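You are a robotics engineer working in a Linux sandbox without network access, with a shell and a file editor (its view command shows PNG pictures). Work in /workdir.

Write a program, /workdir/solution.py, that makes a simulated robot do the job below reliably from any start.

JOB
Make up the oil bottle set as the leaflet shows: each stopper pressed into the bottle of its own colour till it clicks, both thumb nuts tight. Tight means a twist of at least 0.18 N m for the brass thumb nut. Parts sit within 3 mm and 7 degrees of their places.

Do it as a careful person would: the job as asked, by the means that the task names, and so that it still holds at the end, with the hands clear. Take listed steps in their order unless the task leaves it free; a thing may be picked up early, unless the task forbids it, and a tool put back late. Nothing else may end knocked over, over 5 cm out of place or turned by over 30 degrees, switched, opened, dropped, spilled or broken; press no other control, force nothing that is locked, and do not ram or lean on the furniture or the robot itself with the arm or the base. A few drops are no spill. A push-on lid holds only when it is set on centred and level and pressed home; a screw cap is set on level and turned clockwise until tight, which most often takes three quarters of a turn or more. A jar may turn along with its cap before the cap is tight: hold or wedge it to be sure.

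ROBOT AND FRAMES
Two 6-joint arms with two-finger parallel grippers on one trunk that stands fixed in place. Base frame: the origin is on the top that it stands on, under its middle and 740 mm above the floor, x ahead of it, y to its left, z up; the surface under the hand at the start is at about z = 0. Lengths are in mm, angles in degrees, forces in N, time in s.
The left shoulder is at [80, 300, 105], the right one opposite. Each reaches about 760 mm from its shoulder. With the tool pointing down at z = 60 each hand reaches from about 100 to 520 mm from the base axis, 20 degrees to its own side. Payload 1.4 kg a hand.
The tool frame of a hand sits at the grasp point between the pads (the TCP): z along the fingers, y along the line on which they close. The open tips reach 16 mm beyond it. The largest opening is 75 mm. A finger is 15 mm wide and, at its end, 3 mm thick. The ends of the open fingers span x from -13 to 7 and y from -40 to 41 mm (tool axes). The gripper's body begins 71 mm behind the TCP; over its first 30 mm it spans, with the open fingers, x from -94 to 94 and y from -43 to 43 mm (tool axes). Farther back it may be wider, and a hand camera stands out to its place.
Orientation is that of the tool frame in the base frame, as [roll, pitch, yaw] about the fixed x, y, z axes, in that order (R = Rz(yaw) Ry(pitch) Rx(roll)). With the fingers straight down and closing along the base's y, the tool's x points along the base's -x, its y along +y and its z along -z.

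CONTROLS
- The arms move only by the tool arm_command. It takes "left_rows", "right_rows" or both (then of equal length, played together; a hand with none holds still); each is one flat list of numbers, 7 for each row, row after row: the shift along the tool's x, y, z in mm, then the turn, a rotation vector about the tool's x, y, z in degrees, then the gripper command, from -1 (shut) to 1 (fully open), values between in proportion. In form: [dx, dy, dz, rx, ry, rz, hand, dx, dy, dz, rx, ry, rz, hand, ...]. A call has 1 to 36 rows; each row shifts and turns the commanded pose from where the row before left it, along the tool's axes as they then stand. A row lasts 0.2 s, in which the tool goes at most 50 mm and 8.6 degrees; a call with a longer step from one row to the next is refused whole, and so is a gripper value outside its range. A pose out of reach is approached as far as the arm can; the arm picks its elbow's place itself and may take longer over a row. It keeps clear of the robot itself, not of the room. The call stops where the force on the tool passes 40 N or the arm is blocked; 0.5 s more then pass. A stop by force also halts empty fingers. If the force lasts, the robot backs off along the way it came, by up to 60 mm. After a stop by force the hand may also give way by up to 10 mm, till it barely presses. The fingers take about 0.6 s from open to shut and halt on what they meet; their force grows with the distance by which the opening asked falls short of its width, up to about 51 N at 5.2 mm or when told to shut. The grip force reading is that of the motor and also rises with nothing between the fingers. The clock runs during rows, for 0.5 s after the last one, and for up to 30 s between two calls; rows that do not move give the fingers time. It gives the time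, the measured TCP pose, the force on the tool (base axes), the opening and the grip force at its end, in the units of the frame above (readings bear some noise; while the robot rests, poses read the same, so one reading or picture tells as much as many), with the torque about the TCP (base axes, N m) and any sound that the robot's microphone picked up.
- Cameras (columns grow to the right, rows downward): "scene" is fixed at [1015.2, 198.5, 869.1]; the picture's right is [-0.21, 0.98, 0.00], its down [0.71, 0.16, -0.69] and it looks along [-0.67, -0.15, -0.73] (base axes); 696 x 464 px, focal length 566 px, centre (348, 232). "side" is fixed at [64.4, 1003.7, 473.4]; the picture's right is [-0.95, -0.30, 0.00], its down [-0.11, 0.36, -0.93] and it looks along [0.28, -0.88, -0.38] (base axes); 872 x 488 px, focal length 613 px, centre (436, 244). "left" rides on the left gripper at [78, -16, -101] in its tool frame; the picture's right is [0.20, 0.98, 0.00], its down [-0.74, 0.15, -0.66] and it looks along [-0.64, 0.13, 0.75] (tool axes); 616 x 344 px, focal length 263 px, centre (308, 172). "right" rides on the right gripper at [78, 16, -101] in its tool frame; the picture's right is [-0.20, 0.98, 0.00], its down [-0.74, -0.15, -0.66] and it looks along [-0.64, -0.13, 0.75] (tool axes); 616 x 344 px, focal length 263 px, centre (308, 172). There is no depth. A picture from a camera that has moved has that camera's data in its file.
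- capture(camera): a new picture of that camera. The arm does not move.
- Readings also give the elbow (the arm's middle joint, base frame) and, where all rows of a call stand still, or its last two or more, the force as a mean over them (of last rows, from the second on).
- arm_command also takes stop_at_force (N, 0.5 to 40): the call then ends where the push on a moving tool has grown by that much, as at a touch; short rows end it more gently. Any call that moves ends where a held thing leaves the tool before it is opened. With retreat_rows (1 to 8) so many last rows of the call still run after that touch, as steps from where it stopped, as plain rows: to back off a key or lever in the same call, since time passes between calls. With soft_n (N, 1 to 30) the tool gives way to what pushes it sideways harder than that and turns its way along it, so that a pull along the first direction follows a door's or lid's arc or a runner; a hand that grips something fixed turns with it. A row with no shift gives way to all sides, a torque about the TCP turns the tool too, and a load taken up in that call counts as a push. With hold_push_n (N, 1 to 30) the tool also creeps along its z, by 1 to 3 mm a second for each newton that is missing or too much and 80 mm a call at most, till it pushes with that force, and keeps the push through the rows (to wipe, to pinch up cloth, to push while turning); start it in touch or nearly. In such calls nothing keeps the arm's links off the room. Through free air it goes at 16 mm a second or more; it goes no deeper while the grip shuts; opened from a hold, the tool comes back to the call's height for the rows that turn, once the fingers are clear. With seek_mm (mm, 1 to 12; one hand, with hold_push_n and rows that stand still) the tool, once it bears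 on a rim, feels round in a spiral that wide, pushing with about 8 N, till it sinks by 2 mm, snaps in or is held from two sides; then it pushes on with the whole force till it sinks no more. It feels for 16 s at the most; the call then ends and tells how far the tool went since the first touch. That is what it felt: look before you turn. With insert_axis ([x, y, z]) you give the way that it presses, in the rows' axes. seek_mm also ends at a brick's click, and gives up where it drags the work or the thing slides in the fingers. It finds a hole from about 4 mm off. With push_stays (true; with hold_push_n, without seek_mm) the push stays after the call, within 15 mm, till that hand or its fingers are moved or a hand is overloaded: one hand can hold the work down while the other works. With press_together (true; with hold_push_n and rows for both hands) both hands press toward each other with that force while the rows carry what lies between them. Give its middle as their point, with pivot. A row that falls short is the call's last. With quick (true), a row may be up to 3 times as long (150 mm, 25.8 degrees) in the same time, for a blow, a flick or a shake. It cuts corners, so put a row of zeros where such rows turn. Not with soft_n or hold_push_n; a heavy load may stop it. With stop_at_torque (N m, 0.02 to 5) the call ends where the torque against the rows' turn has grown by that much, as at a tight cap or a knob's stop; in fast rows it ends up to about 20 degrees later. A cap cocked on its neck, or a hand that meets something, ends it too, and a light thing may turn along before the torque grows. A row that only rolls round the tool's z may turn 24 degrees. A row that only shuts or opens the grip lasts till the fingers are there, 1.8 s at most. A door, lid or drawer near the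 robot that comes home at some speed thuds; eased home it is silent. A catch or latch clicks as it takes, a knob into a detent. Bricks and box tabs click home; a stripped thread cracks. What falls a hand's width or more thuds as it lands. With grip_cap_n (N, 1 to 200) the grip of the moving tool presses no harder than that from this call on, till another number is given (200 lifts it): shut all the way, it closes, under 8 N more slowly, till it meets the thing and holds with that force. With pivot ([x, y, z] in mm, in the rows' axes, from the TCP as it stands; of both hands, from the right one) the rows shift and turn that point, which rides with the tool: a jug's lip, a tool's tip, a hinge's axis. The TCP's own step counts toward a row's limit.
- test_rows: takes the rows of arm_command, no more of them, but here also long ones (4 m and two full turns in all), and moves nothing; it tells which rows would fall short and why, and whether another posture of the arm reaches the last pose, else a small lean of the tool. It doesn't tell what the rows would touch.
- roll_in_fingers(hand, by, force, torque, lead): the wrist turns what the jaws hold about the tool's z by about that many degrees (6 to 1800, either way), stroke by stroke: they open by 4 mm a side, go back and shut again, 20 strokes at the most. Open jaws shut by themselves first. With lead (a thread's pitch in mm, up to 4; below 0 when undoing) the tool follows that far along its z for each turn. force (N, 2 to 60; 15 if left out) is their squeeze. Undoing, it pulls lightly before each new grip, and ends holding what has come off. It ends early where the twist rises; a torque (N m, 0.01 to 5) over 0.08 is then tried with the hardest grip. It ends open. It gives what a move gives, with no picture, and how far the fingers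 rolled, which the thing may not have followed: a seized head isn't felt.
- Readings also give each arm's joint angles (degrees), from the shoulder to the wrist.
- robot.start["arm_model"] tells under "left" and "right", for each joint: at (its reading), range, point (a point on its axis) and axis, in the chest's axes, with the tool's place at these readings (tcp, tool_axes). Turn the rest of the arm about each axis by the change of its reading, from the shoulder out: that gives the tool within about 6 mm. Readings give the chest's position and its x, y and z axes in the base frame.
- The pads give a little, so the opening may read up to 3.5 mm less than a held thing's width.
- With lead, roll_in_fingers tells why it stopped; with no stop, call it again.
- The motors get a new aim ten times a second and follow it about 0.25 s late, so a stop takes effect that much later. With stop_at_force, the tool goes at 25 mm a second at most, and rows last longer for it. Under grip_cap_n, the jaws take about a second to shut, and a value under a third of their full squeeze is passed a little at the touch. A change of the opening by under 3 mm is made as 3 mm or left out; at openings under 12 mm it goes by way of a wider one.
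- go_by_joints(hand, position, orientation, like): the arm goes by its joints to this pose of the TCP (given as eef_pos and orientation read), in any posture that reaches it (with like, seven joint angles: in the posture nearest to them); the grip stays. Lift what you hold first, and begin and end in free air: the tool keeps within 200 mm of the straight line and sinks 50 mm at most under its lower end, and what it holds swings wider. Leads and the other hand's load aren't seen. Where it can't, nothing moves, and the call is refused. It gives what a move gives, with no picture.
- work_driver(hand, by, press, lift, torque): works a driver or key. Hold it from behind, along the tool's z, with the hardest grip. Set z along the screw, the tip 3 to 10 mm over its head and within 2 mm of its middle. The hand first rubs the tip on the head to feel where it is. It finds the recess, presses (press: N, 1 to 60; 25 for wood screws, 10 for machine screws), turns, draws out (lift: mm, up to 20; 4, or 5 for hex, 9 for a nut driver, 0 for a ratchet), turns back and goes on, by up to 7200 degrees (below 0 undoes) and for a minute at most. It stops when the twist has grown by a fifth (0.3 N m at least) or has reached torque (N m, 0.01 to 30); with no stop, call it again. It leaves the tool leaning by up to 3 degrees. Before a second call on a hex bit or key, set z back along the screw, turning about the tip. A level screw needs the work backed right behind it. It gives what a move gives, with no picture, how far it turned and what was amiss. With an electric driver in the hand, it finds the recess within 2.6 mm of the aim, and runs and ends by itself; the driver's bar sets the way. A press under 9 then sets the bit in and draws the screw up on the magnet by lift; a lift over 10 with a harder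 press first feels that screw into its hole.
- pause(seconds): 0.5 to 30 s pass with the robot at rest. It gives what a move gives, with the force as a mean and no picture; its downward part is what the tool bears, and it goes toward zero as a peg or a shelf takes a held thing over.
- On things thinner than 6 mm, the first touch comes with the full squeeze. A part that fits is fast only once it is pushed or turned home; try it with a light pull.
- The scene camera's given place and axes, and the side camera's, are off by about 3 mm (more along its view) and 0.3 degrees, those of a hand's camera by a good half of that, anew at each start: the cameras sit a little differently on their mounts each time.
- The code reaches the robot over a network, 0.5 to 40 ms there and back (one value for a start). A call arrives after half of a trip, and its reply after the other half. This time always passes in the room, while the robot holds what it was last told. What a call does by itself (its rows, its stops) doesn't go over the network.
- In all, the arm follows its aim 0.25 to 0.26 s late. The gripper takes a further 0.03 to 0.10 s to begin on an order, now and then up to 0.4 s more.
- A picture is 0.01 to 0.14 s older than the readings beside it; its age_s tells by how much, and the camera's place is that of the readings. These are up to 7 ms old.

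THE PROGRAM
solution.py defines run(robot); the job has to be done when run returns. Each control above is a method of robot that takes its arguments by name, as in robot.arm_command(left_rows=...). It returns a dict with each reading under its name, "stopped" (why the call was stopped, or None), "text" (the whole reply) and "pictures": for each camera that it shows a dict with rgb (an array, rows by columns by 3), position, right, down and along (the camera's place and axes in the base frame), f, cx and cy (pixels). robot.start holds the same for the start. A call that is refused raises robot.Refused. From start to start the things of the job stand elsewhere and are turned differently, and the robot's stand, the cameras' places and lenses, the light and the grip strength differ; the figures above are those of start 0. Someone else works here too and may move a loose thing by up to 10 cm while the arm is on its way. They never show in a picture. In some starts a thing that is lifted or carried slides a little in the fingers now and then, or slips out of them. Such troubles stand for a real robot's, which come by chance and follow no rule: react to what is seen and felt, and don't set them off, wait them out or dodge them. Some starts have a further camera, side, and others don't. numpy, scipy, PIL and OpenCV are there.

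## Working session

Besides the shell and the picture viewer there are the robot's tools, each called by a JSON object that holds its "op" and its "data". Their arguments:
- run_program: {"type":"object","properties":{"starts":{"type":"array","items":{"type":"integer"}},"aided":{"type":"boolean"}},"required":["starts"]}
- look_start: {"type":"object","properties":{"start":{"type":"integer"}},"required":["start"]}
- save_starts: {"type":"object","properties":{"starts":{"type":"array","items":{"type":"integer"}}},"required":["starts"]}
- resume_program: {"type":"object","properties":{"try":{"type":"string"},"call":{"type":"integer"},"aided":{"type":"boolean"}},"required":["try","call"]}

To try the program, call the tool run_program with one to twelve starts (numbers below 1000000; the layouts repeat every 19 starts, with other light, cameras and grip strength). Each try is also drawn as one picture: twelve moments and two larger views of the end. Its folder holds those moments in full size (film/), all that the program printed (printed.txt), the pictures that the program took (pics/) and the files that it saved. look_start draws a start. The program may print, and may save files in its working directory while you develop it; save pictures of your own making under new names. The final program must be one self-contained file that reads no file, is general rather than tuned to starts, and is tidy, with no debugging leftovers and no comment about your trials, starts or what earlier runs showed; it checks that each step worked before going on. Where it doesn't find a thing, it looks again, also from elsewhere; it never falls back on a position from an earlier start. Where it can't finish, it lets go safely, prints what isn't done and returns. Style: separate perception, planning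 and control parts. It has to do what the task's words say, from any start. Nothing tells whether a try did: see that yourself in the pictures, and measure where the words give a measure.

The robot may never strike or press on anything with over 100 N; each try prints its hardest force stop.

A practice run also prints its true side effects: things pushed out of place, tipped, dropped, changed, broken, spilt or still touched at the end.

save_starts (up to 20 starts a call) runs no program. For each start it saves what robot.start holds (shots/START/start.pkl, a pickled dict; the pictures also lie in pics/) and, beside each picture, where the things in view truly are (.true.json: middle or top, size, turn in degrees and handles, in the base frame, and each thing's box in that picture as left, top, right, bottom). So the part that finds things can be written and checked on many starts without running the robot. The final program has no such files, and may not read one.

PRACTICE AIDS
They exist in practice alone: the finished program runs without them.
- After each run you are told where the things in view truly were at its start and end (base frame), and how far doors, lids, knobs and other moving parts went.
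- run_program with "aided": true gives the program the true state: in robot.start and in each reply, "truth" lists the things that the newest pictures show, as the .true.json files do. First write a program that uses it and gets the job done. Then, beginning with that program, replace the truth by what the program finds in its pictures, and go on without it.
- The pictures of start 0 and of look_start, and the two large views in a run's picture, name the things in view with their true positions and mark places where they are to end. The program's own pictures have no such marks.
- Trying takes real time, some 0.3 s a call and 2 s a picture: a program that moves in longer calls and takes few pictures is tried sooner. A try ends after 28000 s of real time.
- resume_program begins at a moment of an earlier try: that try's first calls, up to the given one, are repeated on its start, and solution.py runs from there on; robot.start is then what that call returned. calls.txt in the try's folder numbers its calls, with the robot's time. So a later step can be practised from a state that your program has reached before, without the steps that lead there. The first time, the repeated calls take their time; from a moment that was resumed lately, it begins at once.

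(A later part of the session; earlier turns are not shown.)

```bash
cd /workdir; cat src/g_quest.py
```

```text
# ======================================================================
# Planning: grasps and seats
# ======================================================================
POINTING_DOWN = frame(np.diag([-1.0, 1.0, -1.0]))


def holding(point, tilt, depth, spin=0):
    """The tool's pose in a thing's axes, when a point of the thing lies so deep between the pads.
    It is spun about the thing's z and tilted about the line on which the fingers close (above
    zero lifts the camera's side)."""
    return (shift(*point) @ turn(2, spin * RAD) @ POINTING_DOWN @ turn(1, tilt * RAD)
            @ shift(1, 0, -depth))


class Grasps:
    """The ways to hold a kind of thing.

    spare: the gap on each side of it while the fingers are open.
    lift: how far the hand goes straight up from it."""

    def __init__(self, kind, width, spare, lift, depth, points, spins, tilts, cost):
        self.kind, self.spare, self.lift = kind, spare, lift
        self.turns = turn(2, np.arange(kind.turns) * 2 * np.pi / kind.turns)
        self.tools, self.costs, self.widths = np.zeros((0, 4, 4)), np.zeros(0), np.zeros(0)
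        body = hand_balls(1, width + 2 * spare)
        for point, spin, tilt in itertools.product(points, spins, tilts):
            tool = holding(point, tilt, depth, spin)
            if (kind.distance(carry(tool, body[:, :3])) - body[:, 3]).min() > min(spare - 1, 4):
                self.add(tool, cost(point, tilt), width)

    def add(self, tool, cost, width):
        self.tools = np.concatenate([self.tools, tool[None]])
        self.costs, self.widths = np.r_[self.costs, cost], np.r_[self.widths, width]


@functools.cache
def grasps_of(name):
    kind, sort = KINDS[name], name.split()[-1]
    tilts = range(-50, 31, 5)

    def upright(point, tilt):
        return (tilt / 35) ** 2 + (min(tilt + 15, 0) / 16) ** 2

    if sort == "divider":
        points = [(x, 0, 50) for x in (-48, -44, -40, -36, -20, 20, 36, 40, 44, 48)]
        grasps = Grasps(kind, 2 * kind.halves[0, 1], 8, 26, 6, points, [0], tilts[2:],
                        lambda point, tilt: (tilt / 30) ** 2 + (point[0] / 35) ** 2)
        for x, spin, tilt in itertools.product((-22, 22), (0, 180), (-40, -30, 0, 20, 30, 35)):
            edgeways = holding((x, -28, 6 * abs(np.sin(tilt * RAD))), tilt, 13, spin)
            grasps.add(inverse(kind.rests[0]) @ edgeways, (tilt / 35) ** 2, 56)
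        return grasps
    if sort == "bottle":
        grasps = Grasps(kind, 23.6, 8, 34, 2, [(0, 0, 114)], range(0, 90, 15), tilts[::2], upright)
        for tilt in (-90, -70, -60, -50, -40, 45, 55, 90):
            grasps.add(holding((0, 0, 60), tilt, 3), 8, 49.6)
        return grasps
    if sort == "collar":
        return Grasps(kind, 39.8, 6, 24, 8, [(0, 0, 7.5)], [0], [-100, -85, -70, -60, *tilts],
                      upright)
    if sort == "nut":
        grasps = Grasps(kind, 25, 7, 24, 8, [(0, 0, 11)], [0], [-100, -85, -70, -60, *tilts],
                        lambda point, tilt: (tilt / 50) ** 2)
        for tilt in (-45, -40, -20, 30, 35):
            grasps.add(holding((0, 0, 5), 180 + tilt, 8), 1, 25)
        return grasps
    if sort == "handle":
        points = [(x, 0, 7) for x in (-30, 0, 30)]
        return Grasps(kind, 22, 7, 24, 7, points, [0], range(-50, 41, 5),
                      lambda point, tilt: (tilt / 50) ** 2 + (point[0] / 40) ** 2)
    if sort == "stopper":
        grasps = Grasps(kind, 26.2, 7, 34, 6, [(0, 0, 8)], [0], range(-150, 151, 6),
                        lambda point, tilt: min(((tilt + 20) / 50) ** 2, 3))
        for end in (-1, 1):
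            grasps.add(shift(z=1) @ turn(0, end * np.pi / 2) @ shift(1, 0, -7), 5, 34)
        return grasps
    points = [(x, y, 34) for x in (-45, -24, 24, 45) for y in (-62.5, 62.5)]
    return Grasps(kind, 11, 8, 34, 2, points, [0], tilts,
                  lambda point, tilt: (tilt / 40) ** 2 + (point[0] / 30) ** 2)


def way_up(tools):
    """The most upright way along which open fingers leave a thing without brushing it."""
    return unit(UP - tools[..., :3, 1] * tools[..., 2:3, 1])


def stand_costs(space, tools, lift, least=1):
    """How awkward it is to bring the tool down to these poses from so high above, and up again."""
    costs = np.full(tools.shape[:-2], np.inf)
    open_to = (tools[..., 2, 2] < -0.15) & (np.abs(tools[..., 2, 1]) < 0.6)
    tools, heights = tools[open_to], np.linspace(0, lift, int(lift / 25) + 2)
    joints = space.arm.joints_to(np.array([moved(tools, height * UP) for height in heights]
                                          + [moved(tools, min(lift, 36) * way_up(tools))]))
    room = joint_room(joints).min(0)
    clearance = np.where(room > (0.9 + 0.3 * least) * RAD, FAR, -99.0)
    for level in joints:
        left = clearance > least
        clearance[left] = np.minimum(clearance[left], space.clearance(level[left]))
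    tightness = 12 * np.exp(-clearance.clip(-9) / 5) + 12 * np.exp(-room.clip(0) / (2.5 * RAD))
    costs[open_to] = np.where(clearance > least, tightness + 14 * tools[:, 2, 1] ** 2, np.inf)
    return costs


def jamming(arm, kind, holds, starts, ends):
    """A cost where a tall thing, held so, would hit the arm's links between two tool poses."""
    if kind.size < 250:
        return 0
    joints = np.linspace(*np.broadcast_arrays(arm.joints_to(starts), arm.joints_to(ends)), 30)
    joints = np.nan_to_num(joints)
    middles, radii = arm_balls(arm.side, joints, np.zeros((0, 4)))
    gaps = kind.distance(carry(holds @ inverse(tool_pose(arm.side, joints)), middles)) - radii
    return 40 * (gaps.min((0, -1)) < 2)


def cramped(arm, tools):
    """Whether an arm lacks the room for the command that presses down hard at these poses."""
    joints = np.nan_to_num(arm.joints_to(tools))
    joints -= giving_way(arm.side, joints, 25 * UP)
    return (joint_room(joints) < 0) | (room_to_itself(arm.side, joints, 26) < 12)


class Seat:
    """Where a thing of some name belongs: a pose in its support's axes, or on the table.

    gates: the heights over that pose at which it has to find its way into something.
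    play: how far it may be off sideways there.
    early: how far above that pose the fingers have to let it go.
    beside: other things that help to see where it is."""

    def __init__(self, name, support, pose, gates=(), play=3.0, early=0, beside=()):
        self.name, self.support, self.pose, self.beside = name, support, pose, beside
        self.gates, self.play, self.early = gates, play, early
        self.lift = max(gates, default=20) + 5
        self.assign(None, None)

    def assign(self, thing, spin):
        """Notes which thing is brought here, and how it is turned about its own z."""
        self.holder, self.spin, self.fast, self.turned = thing, spin, False, 0.0

    def is_in_doubt(self):
        """Whether the thing that was brought here has been lost from sight."""
        return bool(self.holder and not self.holder.found)

    def is_pressed(self):
        return bool(self.support) and self.name.endswith("stopper")

    def is_filled(self):
        return bool(self.holder and self.holder.found and self.holder.parent is self.support)

    def is_done(self):
        return self.is_filled() and (self.fast or not (self.is_pressed() or self.name == "nut"))

    def place(self, layout=None):
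        """The seated thing's pose in the room."""
        if self.support is None:
            return self.pose
        return (layout[self.support] if layout else self.support.where()) @ self.pose

    def lowest(self, layout=None):
        return moved(self.place(layout), self.early * UP)


CELLS = {"black": (29.5, 30), "green": (-29.5, 30), "blue": (29.5, -30), "white": (-29.5, -30)}


def seats_of(world):
    """The seats in the order of the leaflet; the caddy's label faces along its -y."""
    caddy, bottles = world["caddy"], [world[colour + " bottle"] for colour in COLOURS]
    return [Seat("pale divider", caddy, shift(z=9), [36], 0.4, 14),
            Seat("dark divider", caddy, shift(z=9) @ turn(2, np.pi / 2), [56, 36, 28], 0.6),
            *[Seat(colour + " bottle", caddy, shift(*CELLS[colour], 9), [54, 34], 1.5)
              for colour in COLOURS],
            *[Seat("collar", bottle, shift(z=91.5), [36.5], 1.2, 6) for bottle in bottles],
            *[Seat(colour + " stopper", bottle, shift(z=128), [16], 1.2)
              for colour, bottle in zip(COLOURS, bottles)],
            Seat("handle", caddy, shift(z=184.2), [25], 0.8),
            *[Seat("nut", caddy, shift(x, 0, 203), [6.2], 0.4, 0, [world["handle"]])
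              for x in STUDS]]


# ======================================================================
# Planning: which arm takes what where
# ======================================================================
Move = collections.namedtuple("Move", "cost arm thing hold width spare seat")
NO_MOVE = Move(np.inf, *[None] * 6)
NARROW = 3.5
DETOUR = 9.0
OUT_OF_THE_WAY = shift(z=-999)


def cheapest(moves):
    return min(moves, key=lambda move: move.cost, default=NO_MOVE)


def wariness(thing, arm, tools):
    """A cost for tool poses like those in which an arm has failed at a thing."""
    return sum(2 + 7 * np.exp(((tools[..., :3, :3] * tool[:3, :3]).sum((-1, -2)) - 3) / 0.15)
               for fumbler, tool in thing.fumbles if fumbler is arm)


class Planner:
    """Plans on a layout: the things' poses, as they are or as they might be."""

    def __init__(self, world, layout=None, reserved=()):
        self.world, self.arms, self.reserved = world, list(world.arms.values()), list(reserved)
        self.layout = layout or {thing: thing.where() for thing in world.things if thing.met}

    def after(self, thing, pose):
        return Planner(self.world, {**self.layout, thing: pose}, self.reserved)

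    def obstacles(self, but=None):
        return [(thing.kind, pose) for thing, pose in self.layout.items()
                if thing is not but and but not in thing.carriers()]

    def space(self, arm, opening, but=None, laden=False, postures=()):
        """An arm's room among all things but one, which is in its hand if it is laden."""
        load = (but.kind, but.pose) if laden and but else None
        return Space(self.world, arm, self.obstacles(but), opening, load, postures)

    def stands(self, arm, thing, pose, lift, spare, usable=True, least=1):
        """For each way to hold a thing at a pose: the least cost, and the tool in its axes."""
        grasps = grasps_of(thing.name)
        holds = grasps.turns[None] @ grasps.tools[:, None]
        costs = np.full(holds.shape[:2], np.inf)
        for width in set(grasps.widths[usable & (grasps.widths > 0)]):
            chosen = usable & (grasps.widths == width)
            space = self.space(arm, width + 2 * spare, thing).around(thing.kind, pose)
            costs[chosen] = stand_costs(space, pose @ holds[chosen], lift, least)
        return costs.min(1), holds[np.arange(len(holds)), costs.argmin(1)]

    def picks(self, arm, thing):
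        """The costs, holds and spare openings for picking a thing up, narrow in a tight place.
        A lying bottle is best not taken by its neck, about which it would swing."""
        grasps, pose = grasps_of(thing.name), self.layout[thing]
        costs, holds = self.stands(arm, thing, pose, grasps.lift, grasps.spare)
        tight, others = self.stands(arm, thing, pose, grasps.lift, NARROW, costs > 8, -1.5)
        narrow = tight + 4 < costs
        holds = np.where(narrow[:, None, None], others, holds)
        costs = np.minimum(tight + 4, costs) + grasps.costs + wariness(thing, arm, pose @ holds)
        if thing.name.endswith("bottle") and pose[2, 2] < 0.5:
            costs += 25 * (grasps.widths < 30)
        return costs, holds, np.where(narrow, NARROW, grasps.spare)

    def settings(self, arm, thing, seat, usable=True, starts=None):
        """The cost of seating a thing, for each way to hold it, coming from these tool poses."""
        pose = seat.lowest(self.layout)
        costs, holds = self.stands(arm, thing, pose, seat.lift - seat.early, NARROW, usable)
        if starts is not None:
            costs[usable] += jamming(arm, thing.kind, holds[usable], starts[usable],
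                                     pose @ holds[usable])
        return costs + 6 * cramped(arm, pose @ holds) if seat.is_pressed() else costs

    def direct(self, thing, seat, picks=None):
        """The best move by which one arm takes a thing to a seat."""
        moves = []
        for arm in self.arms:
            costs, holds, spares = picks[arm] if picks else self.picks(arm, thing)
            costs = costs + self.settings(arm, thing, seat, np.isfinite(costs),
                                          self.layout[thing] @ holds)
            best = costs.argmin()
            moves.append(Move(costs[best], arm, thing, holds[best],
                              grasps_of(thing.name).widths[best], spares[best], seat))
        return cheapest(moves)

    def slots(self, divider):
        """Seats for a divider in its slot of the rack: as it came, or standing on its end."""
        slot, on_end = shift(*dict(KINDS["rack"].carries)[divider.name]), shift(-28) @ lying(61.5)
        poses = [shift(x) @ turn(2, yaw) @ on_end for x in (-25, 25) for yaw in (0, np.pi)]
        return [Seat(divider.name, self.world["rack"], slot @ pose, [14], 0.6)
                for pose in [np.eye(4), *poses]]

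    def spots(self, thing, rest, centre=(300, 0), count=10):
        """Free seats on the table for a thing resting so, well apart, those near a place first."""
        places = np.mgrid[130:481:20, -440:441:20, 12:13].reshape(3, -1).T
        room = np.min([kind.distance(carry(inverse(pose), places))
                       for kind, pose in self.obstacles(thing) + self.reserved], 0)
        room -= np.linalg.norm(carry(rest, thing.kind.bounds)[:, :2], axis=1).max()
        feet = cdist(places[:, :2], [(60, 300), (60, -300), (-60, 0)]).min(1)
        costs = np.linalg.norm(places[:, :2] - centre, axis=1) / 60 + 14 * np.exp(-room / 22)
        costs[(room < 12) | (feet < 190)] = np.inf
        poses = turn(2, np.arange(0, thing.kind.period(rest), 30) * RAD) @ rest
        seats = []
        while len(seats) < count * len(poses) and np.isfinite(costs.min()):
            place = places[costs.argmin()]
            away = np.linalg.norm(places - place, axis=1)
            costs += 4 * ramp(away, 110, 0) + 9 * (away == 0)
            seats += [Seat(thing.name, None, shift(*place[:2]) @ pose) for pose in poses]
        return seats

    def stages(self, thing, **where):
        """Seats at which a thing may stop on its way."""
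        if thing.name.endswith("divider"):
            return self.slots(thing)
        return self.spots(thing, thing.kind.rests[0], **where)

    def onward(self, thing, seats, further=lambda seat: 0):
        """A function that tells the cost of taking a thing from a stage to the best of some seats,
        and further from there."""
        grasps, tolls = grasps_of(thing.name), [further(seat) for seat in seats]
        ends = {arm: np.min([self.settings(arm, thing, seat) + toll
                             for seat, toll in zip(seats, tolls)], 0) for arm in self.arms}

        def cost(stage):
            return min((end + grasps.costs + self.stands(arm, thing, stage.place(), grasps.lift,
                                                         grasps.spare, np.isfinite(end))[0]).min()
                       for arm, end in ends.items())
        return cost

    def relay(self, thing, stages, onward=lambda stage: 0):
        """The best move that sets a thing down at one of some stages, counting its way on."""
        picks, best = {arm: self.picks(arm, thing) for arm in self.arms}, NO_MOVE
        least = min(costs.min() for costs, _, _ in picks.values())
        for k, stage in enumerate(stages if np.isfinite(least) else ()):
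            if k > 0.3 * len(stages) and best.cost < least + DETOUR + 13:
                break
            move = self.direct(thing, stage, picks)
            cost = move.cost + DETOUR + 3 * k / len(stages)
            if cost < best.cost:
                best = cheapest([best, move._replace(cost=cost + onward(stage))])
        return best

    def turn_round(self, thing, seat):
        """The best move that lays a fallen thing down again so that it can be stood up.  One that
        stands on its head is laid down as far as the hand can tilt, to topple the last bit."""
        first = self.onward(thing, [seat])
        onward = self.onward(thing, [seat, *self.stages(thing, count=2)],
                             lambda stage: 0 if stage is seat else DETOUR + first(stage))
        on_side = thing.kind.nearest_rest(lying(0))
        if self.layout[thing][2, 2] < -0.9:
            on_side = thing.kind.touching(rot((0, 105 * RAD, 0)))
        return self.relay(thing, self.spots(thing, on_side), onward)

    def next_move(self, things, seat):
        """The best move that brings one of some things to a seat, or nearer to it.  A divider that
        lies flat can only be taken by its edges, and has to go back into the rack first."""
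        if seat.name.endswith("divider") and abs(self.layout[things[0]][2, 1]) > 0.5:
            seat = self.slots(things[0])[0]
        best = cheapest([self.direct(thing, seat) for thing in things])
        if best.cost > DETOUR + 5:
            best = cheapest([best] + [
                self.relay(thing, self.stages(thing), self.onward(thing, [seat]))
                for thing in things])
        if not np.isfinite(best.cost):
            best = cheapest([self.turn_round(thing, seat) for thing in things])
        return best

    def setting(self, arm, thing, seat, least=-3):
        """The cost of seating a thing as it is held, and the best turn about its own z."""
        turns = grasps_of(thing.name).turns
        space = self.space(arm, arm.opening + 2 * NARROW, thing).around(thing.kind, seat.lowest())
        tools = seat.lowest() @ turns @ inverse(thing.pose)
        costs = stand_costs(space, tools, seat.lift - seat.early, least)
        costs += jamming(arm, thing.kind, inverse(thing.pose), arm.where(), tools)
        return costs.min(), turns[costs.argmin()]

    def regrip(self, thing):
        """The best move that takes hold of a thing where it is."""
        moves = []
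        for arm in self.arms:
            costs, holds, spares = self.picks(arm, thing)
            costs += 6 * cramped(arm, self.layout[thing] @ holds)
            best = costs.argmin()
            moves.append(Move(costs[best], arm, thing, holds[best],
                              grasps_of(thing.name).widths[best], spares[best], None))
        return cheapest(moves)

    def swing(self, nut):
        """The move that takes hold of a nut on its stud for the longest clockwise stroke,
        and the angle of that stroke."""
        angles, best = np.arange(72) * 5 * RAD, (NO_MOVE, 0)
        for arm, tilt in itertools.product(self.arms, (-25, -30, -35, -40, -45)):
            holds = turn(2, -angles) @ holding((0, 0, 11.5), tilt, 9)
            space, tools = self.space(arm, 37, nut), self.layout[nut] @ holds
            costs = stand_costs(space, moved(tools, -2 * UP), 6, 2)
            for start in np.flatnonzero(np.isfinite(stand_costs(space, tools, 24))):
                count = np.argmin(np.roll(np.isfinite(costs), -start))
                cost = (np.roll(costs, -start)[:count].sum() / max(count, 1) / 3
                        + 200 / (count + 0.1) + wariness(nut, arm, tools[start]))
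                if count > 3 and cost < best[0].cost:
                    best = Move(cost, arm, nut, holds[start], 25, 6, None), angles[count - 1]
        return best

    def resting_place(self, arm, thing, seat=None):
        """A stage for a held thing, from where it can go on to its seat; or None.  A small thing
        that is held askew may be set down so, to topple the last bit."""
        onward, rests = self.onward(thing, [seat]) if seat else lambda stage: 0, [*thing.kind.rests]
        if thing.kind.size < 70:
            rests.append(thing.kind.touching((holding(UP, -15, 0) @ thing.pose)[:3, :3]))
        others = [self.spots(thing, rest, count=3) for rest in rests]
        for stages in [self.stages(thing, centre=(300, 60 * arm.side)), *others]:
            costs = [self.setting(arm, thing, stage, 1)[0] for stage in stages]
            costs = [cost + min(onward(stage), 50) if np.isfinite(cost) else cost
                     for cost, stage in zip(costs, stages)]
            if np.isfinite(min(costs, default=np.inf)):
                return stages[np.argmin(costs)]
        return None

    def clearing(self, thing, stand):
        """The best move that takes a thing out of the way of the caddy's new stand."""
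        planner = Planner(self.world, self.layout, [(KINDS["caddy"], stand.pose)])
        side = np.sign(thing.middle()[1] - stand.pose[1, 3])
        rest = thing.kind.nearest_rest(self.layout[thing])
        return planner.relay(thing, planner.spots(thing, rest, (300, 170 * side)))

    def outlook(self, seats, cleared=(), limit=np.inf):
        """How awkward it will be to fill these seats, once some things have been cleared away."""
        planner, total = self, 0.0
        spare = [thing for thing in self.layout if self.world["caddy"] not in thing.carriers()]
        for thing in cleared:
            planner = planner.after(thing, OUT_OF_THE_WAY)
        for seat in seats:
            thing = next((thing for thing in spare if thing.name == seat.name), None)
            if thing and total < limit:
                spare.remove(thing)
                grasps = grasps_of(seat.name)
                picks = [grasps.costs if thing in cleared else planner.picks(arm, thing)[0]
                         for arm in self.arms]
                relayed = grasps.costs + np.min(picks) + DETOUR * (1 if is_loose(thing) else 4)
                if "stopper" in seat.name:
                    relayed[np.abs(grasps.tools[:, 2, 2]) > np.cos(40 * RAD)] = np.inf
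                total += min(90, *[
                    (planner.settings(arm, thing, seat) + np.minimum(costs, relayed)).min()
                    for arm, costs in zip(self.arms, picks)])
                planner = planner.after(thing, seat.place(planner.layout))
        return total

    def in_the_way(self, pose, margin):
        """The things that would be closer than a margin to the caddy at this pose."""
        ground = carry(pose, np.mgrid[-94:95:23.5, -68:69:17, 6:7].reshape(3, -1).T)
        return [thing for thing, place in self.layout.items() if thing.name != "caddy"
                and thing.kind.distance(carry(inverse(place), ground)).min() < margin]

    def caddy_stands(self, count):
        """Poses for the caddy that promise to suit both arms, and what has to make way there."""
        x, y, yaw = np.mgrid[210:421:20, -200:181:20, 0:180:10].reshape(3, -1)
        costs = 0
        for arm in self.arms:
            askew = np.abs(wrapped(yaw - np.arctan2(y - 300 * arm.side, x - 60) / RAD, 180))
            far = np.hypot(x - 60, y - 300 * arm.side)
            costs += np.minimum((np.maximum(far - 340, 0) / 35) ** 2
                                + (np.minimum(far - 270, 0) / 25) ** 2
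                                + ((askew - 45) / 14) ** 2, 16)
        backs = inverse(frame(None, np.c_[x, y, 0 * x]) @ turn(2, yaw * RAD))
        for thing, pose in self.layout.items():
            if thing.name not in ("caddy", "leaflet") and not thing.carriers():
                points = carry(backs, carry(pose, thing.kind.balls[:, :3]))[..., :2]
                gap = np.linalg.norm(np.maximum(np.abs(points) - (94, 68), 0), axis=-1)
                gap = (gap - thing.kind.balls[:, 3]).min(1)
                costs += (ramp(gap, 45, 15) * 4 if is_loose(thing)
                          else ramp(gap, 60, 15) * 4 + 99 * (gap < 15))
        for _ in range(count):
            best = costs.argmin()
            costs += 5 * ramp(np.hypot(np.hypot(x - x[best], y - y[best]),
                                       3 * wrapped(yaw - yaw[best], 180)), 90, 0)
            pose = inverse(backs[best])
            yield pose, self.in_the_way(pose, 16)

    def better_stand(self, seats):
        """A seat on the table to which the caddy should be moved first; None if it stands well."""
        caddy = self.world["caddy"]
        best, least = None, self.outlook(seats) - DETOUR
        picks = {arm: self.picks(arm, caddy) for arm in self.arms}
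        for pose, blockers in self.caddy_stands(14):
            cleared = Planner(self.world, self.layout | dict.fromkeys(blockers, OUT_OF_THE_WAY))
            total = (cleared.direct(caddy, Seat("caddy", None, pose), picks).cost
                     + DETOUR * len(blockers))
            if total < least and all(is_loose(thing) for thing in blockers):
                if np.cos(yaw_of(pose) - yaw_of(self.layout[caddy])) < 0:
                    pose = pose @ turn(2, np.pi)
                total += self.after(caddy, pose).outlook(seats, blockers, least - total)
                if total < least:
                    best, least = Seat("caddy", None, pose), total
        return best

    def best_view(self, space, points, joints, costs, balls=np.zeros((0, 4))):
        """Of joint angles with their costs, those from which the hand's camera sees the most of
        some points, past the things and some balls; None if none has room."""
        best = np.argsort(costs)[:600]
        best = best[space.clearance(joints[best]) > 32][:40]
        camera = self.world.cameras[space.arm.name]
        lens = camera.lens(space.opening)
        others = [(kind, inverse(back)) for kind, back, _ in space.obstacles
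                  if np.median(kind.distance(carry(back, points))) > 2]
        held = [(space.load[0], inverse(camera.pose) @ space.load[1])] if space.load else []
        for k in best:
            back = inverse(space.arm.tool_at(joints[k]) @ camera.pose)
            shown = carry(back, points)
            lens.balls = np.c_[carry(back, balls[:, :3]), 0.85 * balls[:, 3]]
            things = held + [(kind, back @ pose) for kind, pose in others]
            costs[k] += 6 * (1 - np.mean(lens.shows(shown) & unhidden(shown, things)))
        return joints[best[costs[best].argmin()]] if len(best) else None

    def viewpoint(self, space, points, near, distance, lowest=0, shunned=np.zeros(3)):
        """Joint angles not far from `near` at which the hand's camera sees these points well, and
        not along a shunned line."""
        random = np.random.default_rng(self.world.pictures_taken)
        ways = random.normal(size=(6000, 6)) / JOINT_WEIGHTS
        joints = near + ways * random.uniform(0, 0.5, (len(ways), 1))
        joints = joints[joint_room(joints) > 2 * RAD]
        tools = space.arm.tool_at(joints)
        eyes = tools @ self.world.cameras[space.arm.name].pose
        seen = carry(inverse(eyes), points.mean(0))
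        costs = (2 * joint_distance(joints, near) + 9 * (tools[:, 2, 3] < lowest)
                 + 4 * (unit(eyes[:, :3, 3] - points.mean(0)) @ shunned) ** 2
                 + 2 * np.abs(np.log(np.linalg.norm(seen, axis=1) / distance))
                 + 3 * np.linalg.norm((unit(seen) - unit((0, -0.1, 1))) * (0.6, 1, 1), axis=1))
        if space.most_lean:
            costs += 9 * (space.lean(joints) > space.most_lean - 3 * RAD)
        return self.best_view(space, points, joints, costs)

    def vantage(self, arm, points, postures):
        """Joint angles at which an idle hand's camera sees, from another side, the points at which
        the other hand works in these postures."""
        random, count = np.random.default_rng(self.world.pictures_taken), 60000
        camera, other = self.world.cameras[arm.name], self.world.partner(arm)
        target, distance = points.mean(0), random.uniform(170, 400, count)
        rays = unit(random.uniform((-0.85, -0.45, 1), (0.85, 0.25, 1), (count, 3)))
        axes = Rotation.random(count, random).as_matrix()
        eyes = frame(axes, target - np.einsum("nij,nj->ni", axes, rays * distance[:, None]))
        tools = eyes @ inverse(camera.pose)
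        keep = (tools[:, 2, 3] > 130) & (np.linalg.norm(tools[:, :3, 3] - target, axis=1) > 130)
        keep[keep] = joint_room(joints_for(arm.side, tools[keep])) > 0
        joints, sights = arm.joints_to(tools[keep]), unit(eyes[keep, :3, 3] - target)
        rival = other.tool_at(postures[0]) @ self.world.cameras[other.name].pose
        costs = (5 * np.log(distance[keep]) + 3 * (sights @ unit(rival[:3, 3] - target)) ** 2
                 + 0.3 * np.nan_to_num(joint_distance(joints, parking(arm.side)))
                 + 9 * (joint_room(joints) < 3 * RAD))
        return self.best_view(self.space(arm, 75, postures=postures), points, joints, costs,
                              self.world.robot_balls(other, postures[0]))
```

```bash
cd /workdir; cat src/g_plan.py; cat src/c_arm.py
```

```text
# ======================================================================
# Planning: room to move in, and ways through it
# ======================================================================
FAR = 45.0
STRIDE = 1.5 * RAD
JOINT_WEIGHTS = np.array([1.0, 1.0, 0.9, 0.6, 0.5, 0.35])


class Space:
    """The room that an arm has, with its fingers so far open and a load (kind, pose in the tool).

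    Obstacles are pairs of kind and pose.  The other arm is in any of some postures, or parked."""

    def __init__(self, world, arm, obstacles, opening, load=None, postures=()):
        self.arm, self.load, self.opening = arm, load, round(opening)
        self.random = np.random.default_rng(world.pictures_taken)
        self.most_lean = load[0].most_lean * RAD if load else 0
        self.held = hand_balls(arm.side, self.opening)
        self.tips = LINK_COUNT + np.flatnonzero(self.held[:, 2] > -10)
        if load:
            balls = load[0].balls
            self.held = np.vstack([self.held, np.c_[carry(load[1], balls[:, :3]), balls[:, 3]]])
        self.obstacles = [(kind, inverse(pose), carry(pose, kind.bounds))
                          for kind, pose in obstacles]
        other = world.partner(arm)
        self.balls = [MAST, foot_balls(other.side)]
        for joints in postures if len(postures) else [parking(other.side)]:
            balls = world.robot_balls(other, joints)
            self.balls.append(np.vstack([balls[:LINK_COUNT], balls[LINK_COUNT::2] + (0, 0, 0, 15)]))
        self.low, self.high = world.fence()
        self.work = load if load and load[0].size > 150 else None

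    def around(self, kind, pose):
        """From now on the arm's links keep clear of a thing that the hand is to hold there."""
        self.work = (kind, pose) if kind.size > 150 else None
        return self

    def clearance(self, joints):
        """How far the arm stays from everything at these readings, up to FAR."""
        shape, joints = joints.shape[:-1], joints.reshape(-1, 6)
        result = np.full(len(joints), -99.0)
        usable = np.flatnonzero(joint_room(joints) > 0)
        for part in np.array_split(usable, len(usable) // 500 + 1) if len(usable) else ():
            result[part] = self.gaps(joints[part]).min(1)
        return np.minimum(result, FAR).reshape(shape)

    def gaps(self, joints):
        """The clearance of each ball of the arm, for each set of readings."""
        middles, radii = arm_balls(self.arm.side, self.arm.bent(joints), self.held)
        middles = carry(self.arm.base(), middles)
        gaps = middles[..., 2] - radii
        gaps[:, self.tips] += 10
        walls = np.minimum(middles[..., :2] - self.low, self.high - middles[..., :2]).min(-1)
        gaps = np.minimum(gaps, walls - radii + 15)
        low, high = middles - (radii + FAR)[:, None], middles + (radii + FAR)[:, None]
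        lowest, highest = low.min(1), high.max(1)

        def near(points):
            least, most = points.min(0), points.max(0)
            rows = np.flatnonzero(((lowest < most) & (highest > least)).all(1))
            row, ball = np.nonzero(((low[rows] < most) & (high[rows] > least)).all(2))
            return rows[row], ball

        for kind, back, bounds in self.obstacles:
            at = near(bounds)
            gaps[at] = np.minimum(gaps[at], kind.distance(carry(back, middles[at])) - radii[at[1]])
        for balls in self.balls:
            at = near(np.vstack([balls[:, :3] - balls[:, 3:], balls[:, :3] + balls[:, 3:]]))
            apart = (cdist(middles[at], balls[:, :3]) - balls[:, 3]).min(1)
            gaps[at] = np.minimum(gaps[at], apart - radii[at[1]] - 10)
        if self.work:
            kind, pose = self.work
            pose = self.arm.tool_at(joints) @ pose if self.load else pose
            apart = kind.distance(carry(inverse(pose), middles[:, :LINK_COUNT]))
            gaps[:, :LINK_COUNT] = np.minimum(gaps[:, :LINK_COUNT], apart - radii[:LINK_COUNT])
        own = np.concatenate([np.tile(foot_balls(self.arm.side)[:, :3], (len(joints), 1, 1)),
                              middles[:, :5]], 1)
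        bulk = LINK_COUNT + np.flatnonzero(self.held[:, 3] > 4)
        apart = np.linalg.norm(middles[:, bulk, None] - own[:, None], axis=-1).min(-1)
        gaps[:, bulk] = np.minimum(gaps[:, bulk], apart - radii[bulk] - 36)
        return np.c_[gaps, 4 + 2 * room_to_itself(self.arm.side, joints, self.opening)]

    def lean(self, joints):
        """By how much the load leans from upright."""
        return np.arccos(np.clip(self.arm.tool_at(joints)[..., 2, :3] @ self.load[1][:3, 2], -1, 1))


def joint_distance(first, second):
    return np.linalg.norm((first - second) * JOINT_WEIGHTS, axis=-1)


LIFTS = np.array([(0, -1, 0, 0, 0, 0), (0, 0, -1, 0, 0, 0), (0, -1, 0.7, 0, 0, 0),
                  (0, -0.4, -0.8, 1.2, 0, 0)])


def within_range(joints, room=0.1 * RAD):
    return np.clip(joints, JOINT_LOW + room, JOINT_HIGH - room)


def stations(ends, count, width, random):
    """Joint angles that a way might pass: some lifted off its ends, and some at random."""
    lifts = np.vstack([LIFTS * size * RAD for size in (5, 11, 19, 30)])
    part = np.clip(random.uniform(-0.3, 1.3, (count, 1)), 0, 1)
    scatter = random.normal(size=(count, 6)) * random.uniform(0, width * RAD, (count, 1))
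    scatter += LIFTS[random.integers(0, 4, count)] * random.uniform(0, 2 * width * RAD, (count, 1))
    return within_range(np.vstack([ends[0] + lifts, ends[1] + lifts,
                                   ends[0] + (ends[1] - ends[0]) * part + scatter]), 1.5 * RAD)


def shortest_way(want, nodes):
    """The shortest way from the first node to the second, by way of others, that lacks no room."""
    lengths = joint_distance(nodes[:, None], nodes)
    costs, checked = lengths + 0.08, set()
    for _ in range(100):
        total, before = dijkstra(costs, indices=0, return_predecessors=True)
        if not np.isfinite(total[1]):
            break
        route = [1]
        while route[0] != 0:
            route.insert(0, before[route[0]])
        for edge in sorted(set(zip(route[:-1], route[1:])) - checked):
            joints = np.linspace(*nodes[list(edge)], int(lengths[edge] / STRIDE) + 3)
            lack = want(joints)
            if lack.max() > 0:
                away = joint_distance(nodes, joints[lack.argmax()])
                costs += 0.15 * (away[:, None] + away < 1.02 * lengths)
                costs[edge] = costs[edge[::-1]] = np.inf
                break
            checked.add(edge)
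        else:
            return nodes[route[1:]]
    return None


def free_parts(want, starts, targets):
    """What part of each straight line in joint space can be gone before room is lacking."""
    strides = STRIDE / np.maximum(joint_distance(starts, targets), STRIDE)
    gone, going = np.zeros(len(starts)), np.ones(len(starts), bool)
    while going.any():
        ahead = np.minimum(gone + strides, 1)
        going[going] = want((starts + (targets - starts) * ahead[:, None])[going]) <= 0
        gone[going] = ahead[going]
        going &= gone < 1
    return gone


def winding_way(want, ends, random):
    """A way that is found by growing chains of joint angles from both ends, till two meet."""
    trees = [[ends[:1]], [ends[1:]]]
    for own, other in [trees, trees[::-1]] * 20:
        tips, aims = (np.array([chain[-1] for chain in tree]) for tree in (own, other))
        meet = np.argsort(joint_distance(aims[:, None], tips).min(1)
                          * random.uniform(1, 3, len(aims)))[:6]
        scatter = random.normal(size=(40, 6)) * (np.ptp(ends, axis=0) / 2 + 35 * RAD)
        targets = np.vstack([aims[meet], ends.mean(0) + scatter])
        nearest = joint_distance(targets[:, None], tips).argmin(1)
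        starts, level = tips[nearest], slice(-20, None)
        targets[level, 3] = starts[level, 1:4].sum(1) - targets[level, 1:3].sum(1)
        targets[level, 4] = starts[level, 4]
        gone = free_parts(want, starts, targets)
        for k in np.flatnonzero(gone[:len(meet)] == 1):
            chain = np.vstack([own[nearest[k]], other[meet[k]][::-1]])
            chain = chain if own is trees[0] else chain[::-1]
            way = shortest_way(want, np.vstack([ends, chain[1:-1]]))
            return chain[1:] if way is None else way
        reached = starts + (targets - starts) * 0.8 * gone[:, None]
        own += [np.vstack([own[nearest[k]], reached[k]])
                for k in np.flatnonzero(joint_distance(starts, reached) > STRIDE)]
    return None


def find_way(space, start, goal):
    """Waypoints in joint space that lead to the goal with room to spare; None if none is found."""
    ends = np.array([start, goal])
    at_ends = space.gaps(ends)
    at_ends = np.minimum(at_ends - 1, at_ends * 0.8)
    least_room = min(joint_room(ends).min(), 0) - 0.1 * RAD
    most_lean = max(space.most_lean, space.lean(ends).max() + 2 * RAD) if space.most_lean else 0

    def lacking(margin, joints):
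        """How much room is lacking at each of these joint angles; near the ends less will do."""
        away = joint_distance(joints[:, None], ends)[..., None] / RAD
        lack = (np.minimum(margin, (at_ends + 0.6 * away).min(1)) - space.gaps(joints)).max(1)
        lack = np.maximum(lack, (least_room - joint_room(joints)) / RAD)
        return np.maximum(lack, (space.lean(joints) - most_lean) / RAD) if most_lean else lack

    for margin, count, width in ((22, 0, 0), (22, 200, 14), (15, 600, 25), (9, 900, 30),
                                 (4, 999, 15)):
        want, nodes = functools.partial(lacking, margin), stations(ends, count, width, space.random)
        way = shortest_way(want, np.vstack([ends, nodes[lacking(margin + 4, nodes) < 0][:160]]))
        if way is None and margin < 12:
            way = winding_way(want, ends, space.random)
            say("winding", margin, None if way is None else len(way))
        if way is not None:
            return way
    return None


def parking(side):
    """Joint angles at which an arm is high out of the other one's way."""
    return np.array([20 * side, -25, -25, -10, 0, 0]) * RAD


def facing(side, place):
    """Joint angles at which the hand's camera roughly faces a place on the table."""
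    ahead, aside = place[0] - 60, place[1] - 300 * side
    return np.array([np.arctan2(aside, max(ahead, 60)), (np.hypot(ahead, aside) - 380) / 400,
                     0.1, -0.4, 0, 0])


def lookout(side):
    """Joint angles from which the hand's camera overlooks its side of the table."""
    return np.array([10 * side, -46, 16, -4, -30 * side, 90 * side]) * RAD
# ======================================================================
# The arms' geometry
# ======================================================================
SIDES = {"left": 1, "right": -1}
JOINT_AXES = (2, 1, 1, 1, 0, 2)
JOINT_POINTS = np.array([[60, 0, 0], [80, 0, 105], [80, 0, 369.05], [325, 0, 429],
                         [325, 0, 355], [325, 0, 355]])
TOOL_AT_ZERO = frame(np.diag([-1.0, 1.0, -1.0]), (281, 0, 188.7))
JOINT_LOW = np.array([-148, -88, -62, -178, -88, -118]) * RAD
JOINT_HIGH = np.array([148, 118, 85, -2, 88, 118]) * RAD
STIFFNESS = np.array([80, 80, 80, 10, 10, 10])
LINK_MASSES = ((1, (80, 0, 240), 1.2), (2, (210, 0, 415), 1.0), (3, (335, 0, 400), 0.45),
               (4, (325, 0, 340), 0.4), (5, (320, 0, 270), 0.7))


def link_poses(side, joints):
    """How far each link is moved from its place at zero angles."""
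    pose, poses = shift(y=300 * side), []
    for k, (axis, point) in enumerate(zip(JOINT_AXES, JOINT_POINTS)):
        step = turn(axis, joints[..., k])
        step[..., :3, 3] = point - step[..., :3, :3] @ point
        pose = pose @ step
        poses.append(pose)
    return poses


def tool_pose(side, joints):
    return link_poses(side, joints)[-1] @ TOOL_AT_ZERO


def joints_for(side, pose):
    """The joint angles for a tool pose, whatever their ranges; NaN out of reach."""
    wrist = carry(pose @ inverse(TOOL_AT_ZERO), JOINT_POINTS[5]) - (60, 300 * side, 0)
    swing = np.arctan2(wrist[..., 1], wrist[..., 0])
    rest = (turn(2, -swing) @ pose @ inverse(TOOL_AT_ZERO))[..., :3, :3]
    pitch = np.arctan2(rest[..., 0, 2], rest[..., 2, 2])
    out = np.hypot(wrist[..., 0], wrist[..., 1]) + 74 * np.sin(pitch) - 20
    up = wrist[..., 2] + 74 * np.cos(pitch) - 105
    upper, fore = 264.05, np.hypot(245, 59.95)
    bend = (out ** 2 + up ** 2 - upper ** 2 - fore ** 2) / (2 * upper * fore)
    bend = np.arccos(np.where(np.abs(bend) < 1.02, bend, np.nan).clip(-1, 1))
    lift = np.arctan2(out, up) - np.arctan2(fore * np.sin(bend), upper + fore * np.cos(bend))
    elbow = bend - np.arctan2(245, 59.95)
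    return np.stack([swing, lift, elbow, wrapped(pitch - lift - elbow + 1.5) - 1.5,
                     np.arcsin(np.clip(-rest[..., 1, 2], -1, 1)),
                     np.arctan2(rest[..., 1, 0], rest[..., 1, 1])], -1)


def joint_room(joints):
    """The least distance of a joint from the end of its range, or of the wrist from the first
    joint's axis; far below zero out of reach."""
    room = np.minimum(joints - JOINT_LOW, JOINT_HIGH - joints).min(-1)
    lift, fore, pitch = np.moveaxis(np.cumsum(joints[..., 1:4], -1), -1, 0)
    out = 20 + 264 * np.sin(lift) + 245 * np.cos(fore) + 60 * np.sin(fore) - 74 * np.sin(pitch)
    return np.nan_to_num(np.minimum(room, (out - 45) / 300), nan=-9)


def joint_effects(side, joints):
    """The tool's step, in its own axes, for a turn of each joint."""
    links = link_poses(side, joints)
    back = inverse(links[-1] @ TOOL_AT_ZERO)
    return np.stack([adjoint(back @ link @ shift(*point))[:, axis]
                     for link, axis, point in zip(links, JOINT_AXES, JOINT_POINTS)], 1)


def weight_torques(side, joints):
    """The torque of the arm's own weight at each joint, in N m."""
    links = link_poses(side, joints)
    torques = np.zeros(joints.shape)
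    total = moment = 0
    for k, place, mass in LINK_MASSES[::-1]:
        total, moment = total + mass, moment + mass * carry(links[k], place)
        lever = moment - total * carry(links[k], JOINT_POINTS[k])
        axis = links[k][..., :3, JOINT_AXES[k]]
        torques[..., k] = 0.00981 * (axis[..., 1] * lever[..., 0] - axis[..., 0] * lever[..., 1])
    return torques


def giving_way(side, joints, force):
    """How far the soft joints give way to a force (N) on the tool."""
    links = link_poses(side, joints)
    tip = carry(links[-1], TOOL_AT_ZERO[:3, 3])
    return np.stack([dot(link[..., :3, axis], np.cross(tip - carry(link, point), force) / 1000)
                     for link, axis, point in zip(links, JOINT_AXES, JOINT_POINTS)], -1) / STIFFNESS


def finger_corners(opening, side):
    """The corners of one finger in the tool's axes."""
    return np.array([(x, side * (opening / 2 + y), z) for x, inner, outer, z in (
        (7, 0, 2.5, 12), (-5, 0, 2.5, 12), (7, 1, 6, -16), (-30, 1, 6, -16),
        (7, 3, 23, -54), (-62, 3, 23, -54), (7, 3, 23, -72), (-62, 3, 23, -72))
        for y in (inner, outer)])


def gripper_solids(opening):
    """What of the gripper blocks its own camera's view."""
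    reach = max(opening / 2 + 23, 44)
    return [Solid(finger_corners(opening, -1)), Solid(finger_corners(opening, 1)),
            Solid(corners((-90, -reach, -90), (7, reach, -66)))]


def chain_of_balls(start, end, count, radius):
    return np.c_[np.linspace(start, end, count), np.full(count, radius)]


LINK_BALLS = (
    (1, chain_of_balls((80, 0, 140), (80, 0, 369), 7, 48)),
    (2, np.vstack([chain_of_balls((100, 0, 400), (140, 0, 429), 2, 50),
                   chain_of_balls((180, 0, 429), (325, 0, 429), 5, 45)])),
    (3, np.array([(375, 0, 400, 40), (375, 0, 355, 42), (395, 0, 355, 42)])),
    (4, np.array([(325, 0, 355, 42)])))
LINK_COUNT = sum(len(balls) for _, balls in LINK_BALLS)


def foot_balls(side):
    return chain_of_balls((60, 300 * side, 25), (60, 300 * side, 105), 3, 42)


@functools.lru_cache(64)
def hand_balls(side, opening):
    """Balls (middle, radius) that cover a hand, in the tool's axes, with a little to spare."""
    balls = [chain_of_balls((-44, 0, -105), (-44, 0, -140), 3, 33), [(-82, 0, -95, 19)],
             chain_of_balls((-8, -4 * side, -132), (68, -15 * side, -116), 14, 5.5),
             [(82, -17 * side, -105, 26)]]
    balls += [chain_of_balls((-81, y, -76), (-3, y, -76), 5, 15) for y in (-32, -11, 11, 32)]
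    for z, back, half, count in ((13.5, -4, 1.6, 4), (7, -8, 2.2, 4), (0, -13, 2.8, 5),
                                 (-8, -19, 3.4, 5), (-17, -25, 4.5, 5), (-28, -33, 7, 4),
                                 (-41, -42, 10, 4), (-57, -85, 13, 6)):
        y = opening / 2 + half - 0.04 * z
        balls += [chain_of_balls((8 - half, s * y, z), (back, s * y, z), count, half)
                  for s in (-1, 1)]
    return np.vstack(balls)


def arm_balls(side, joints, held):
    """The middles and radii of the balls over an arm's links and of those that its tool holds."""
    links = link_poses(side, joints)
    parts = [(links[k], balls) for k, balls in LINK_BALLS] + [(links[5] @ TOOL_AT_ZERO, held)]
    return (np.concatenate([carry(pose, balls[:, :3]) for pose, balls in parts], -2),
            np.concatenate([balls[:, 3] for _, balls in parts]))


def room_to_itself(side, joints, opening):
    """How far a hand stays from where the robot holds it off the arms' bases and its upper arm."""
    links, balls = link_poses(side, joints), hand_balls(side, opening)
    balls = balls[(balls[:, 3] > 6) | (balls[:, 2] > 10)]
    hand, radii = links[5] @ TOOL_AT_ZERO, balls[:, 3] - 12 * (balls[:, 0] > 80)
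    bases = np.abs(np.abs(carry(hand, balls[:, :3]) - (60, 0, 0)) - (0, 300, 0)) - (36, 104, 60)
    upper = np.abs(carry(inverse(links[1]) @ hand, balls[:, :3]) - (80, 0, 235)) - (0, 0, 135)
    return np.minimum(*[(np.linalg.norm(np.maximum(out, 0), axis=-1) - radii).min(-1) - margin
                        for out, margin in ((bases, 11), (upper, 49))])
```

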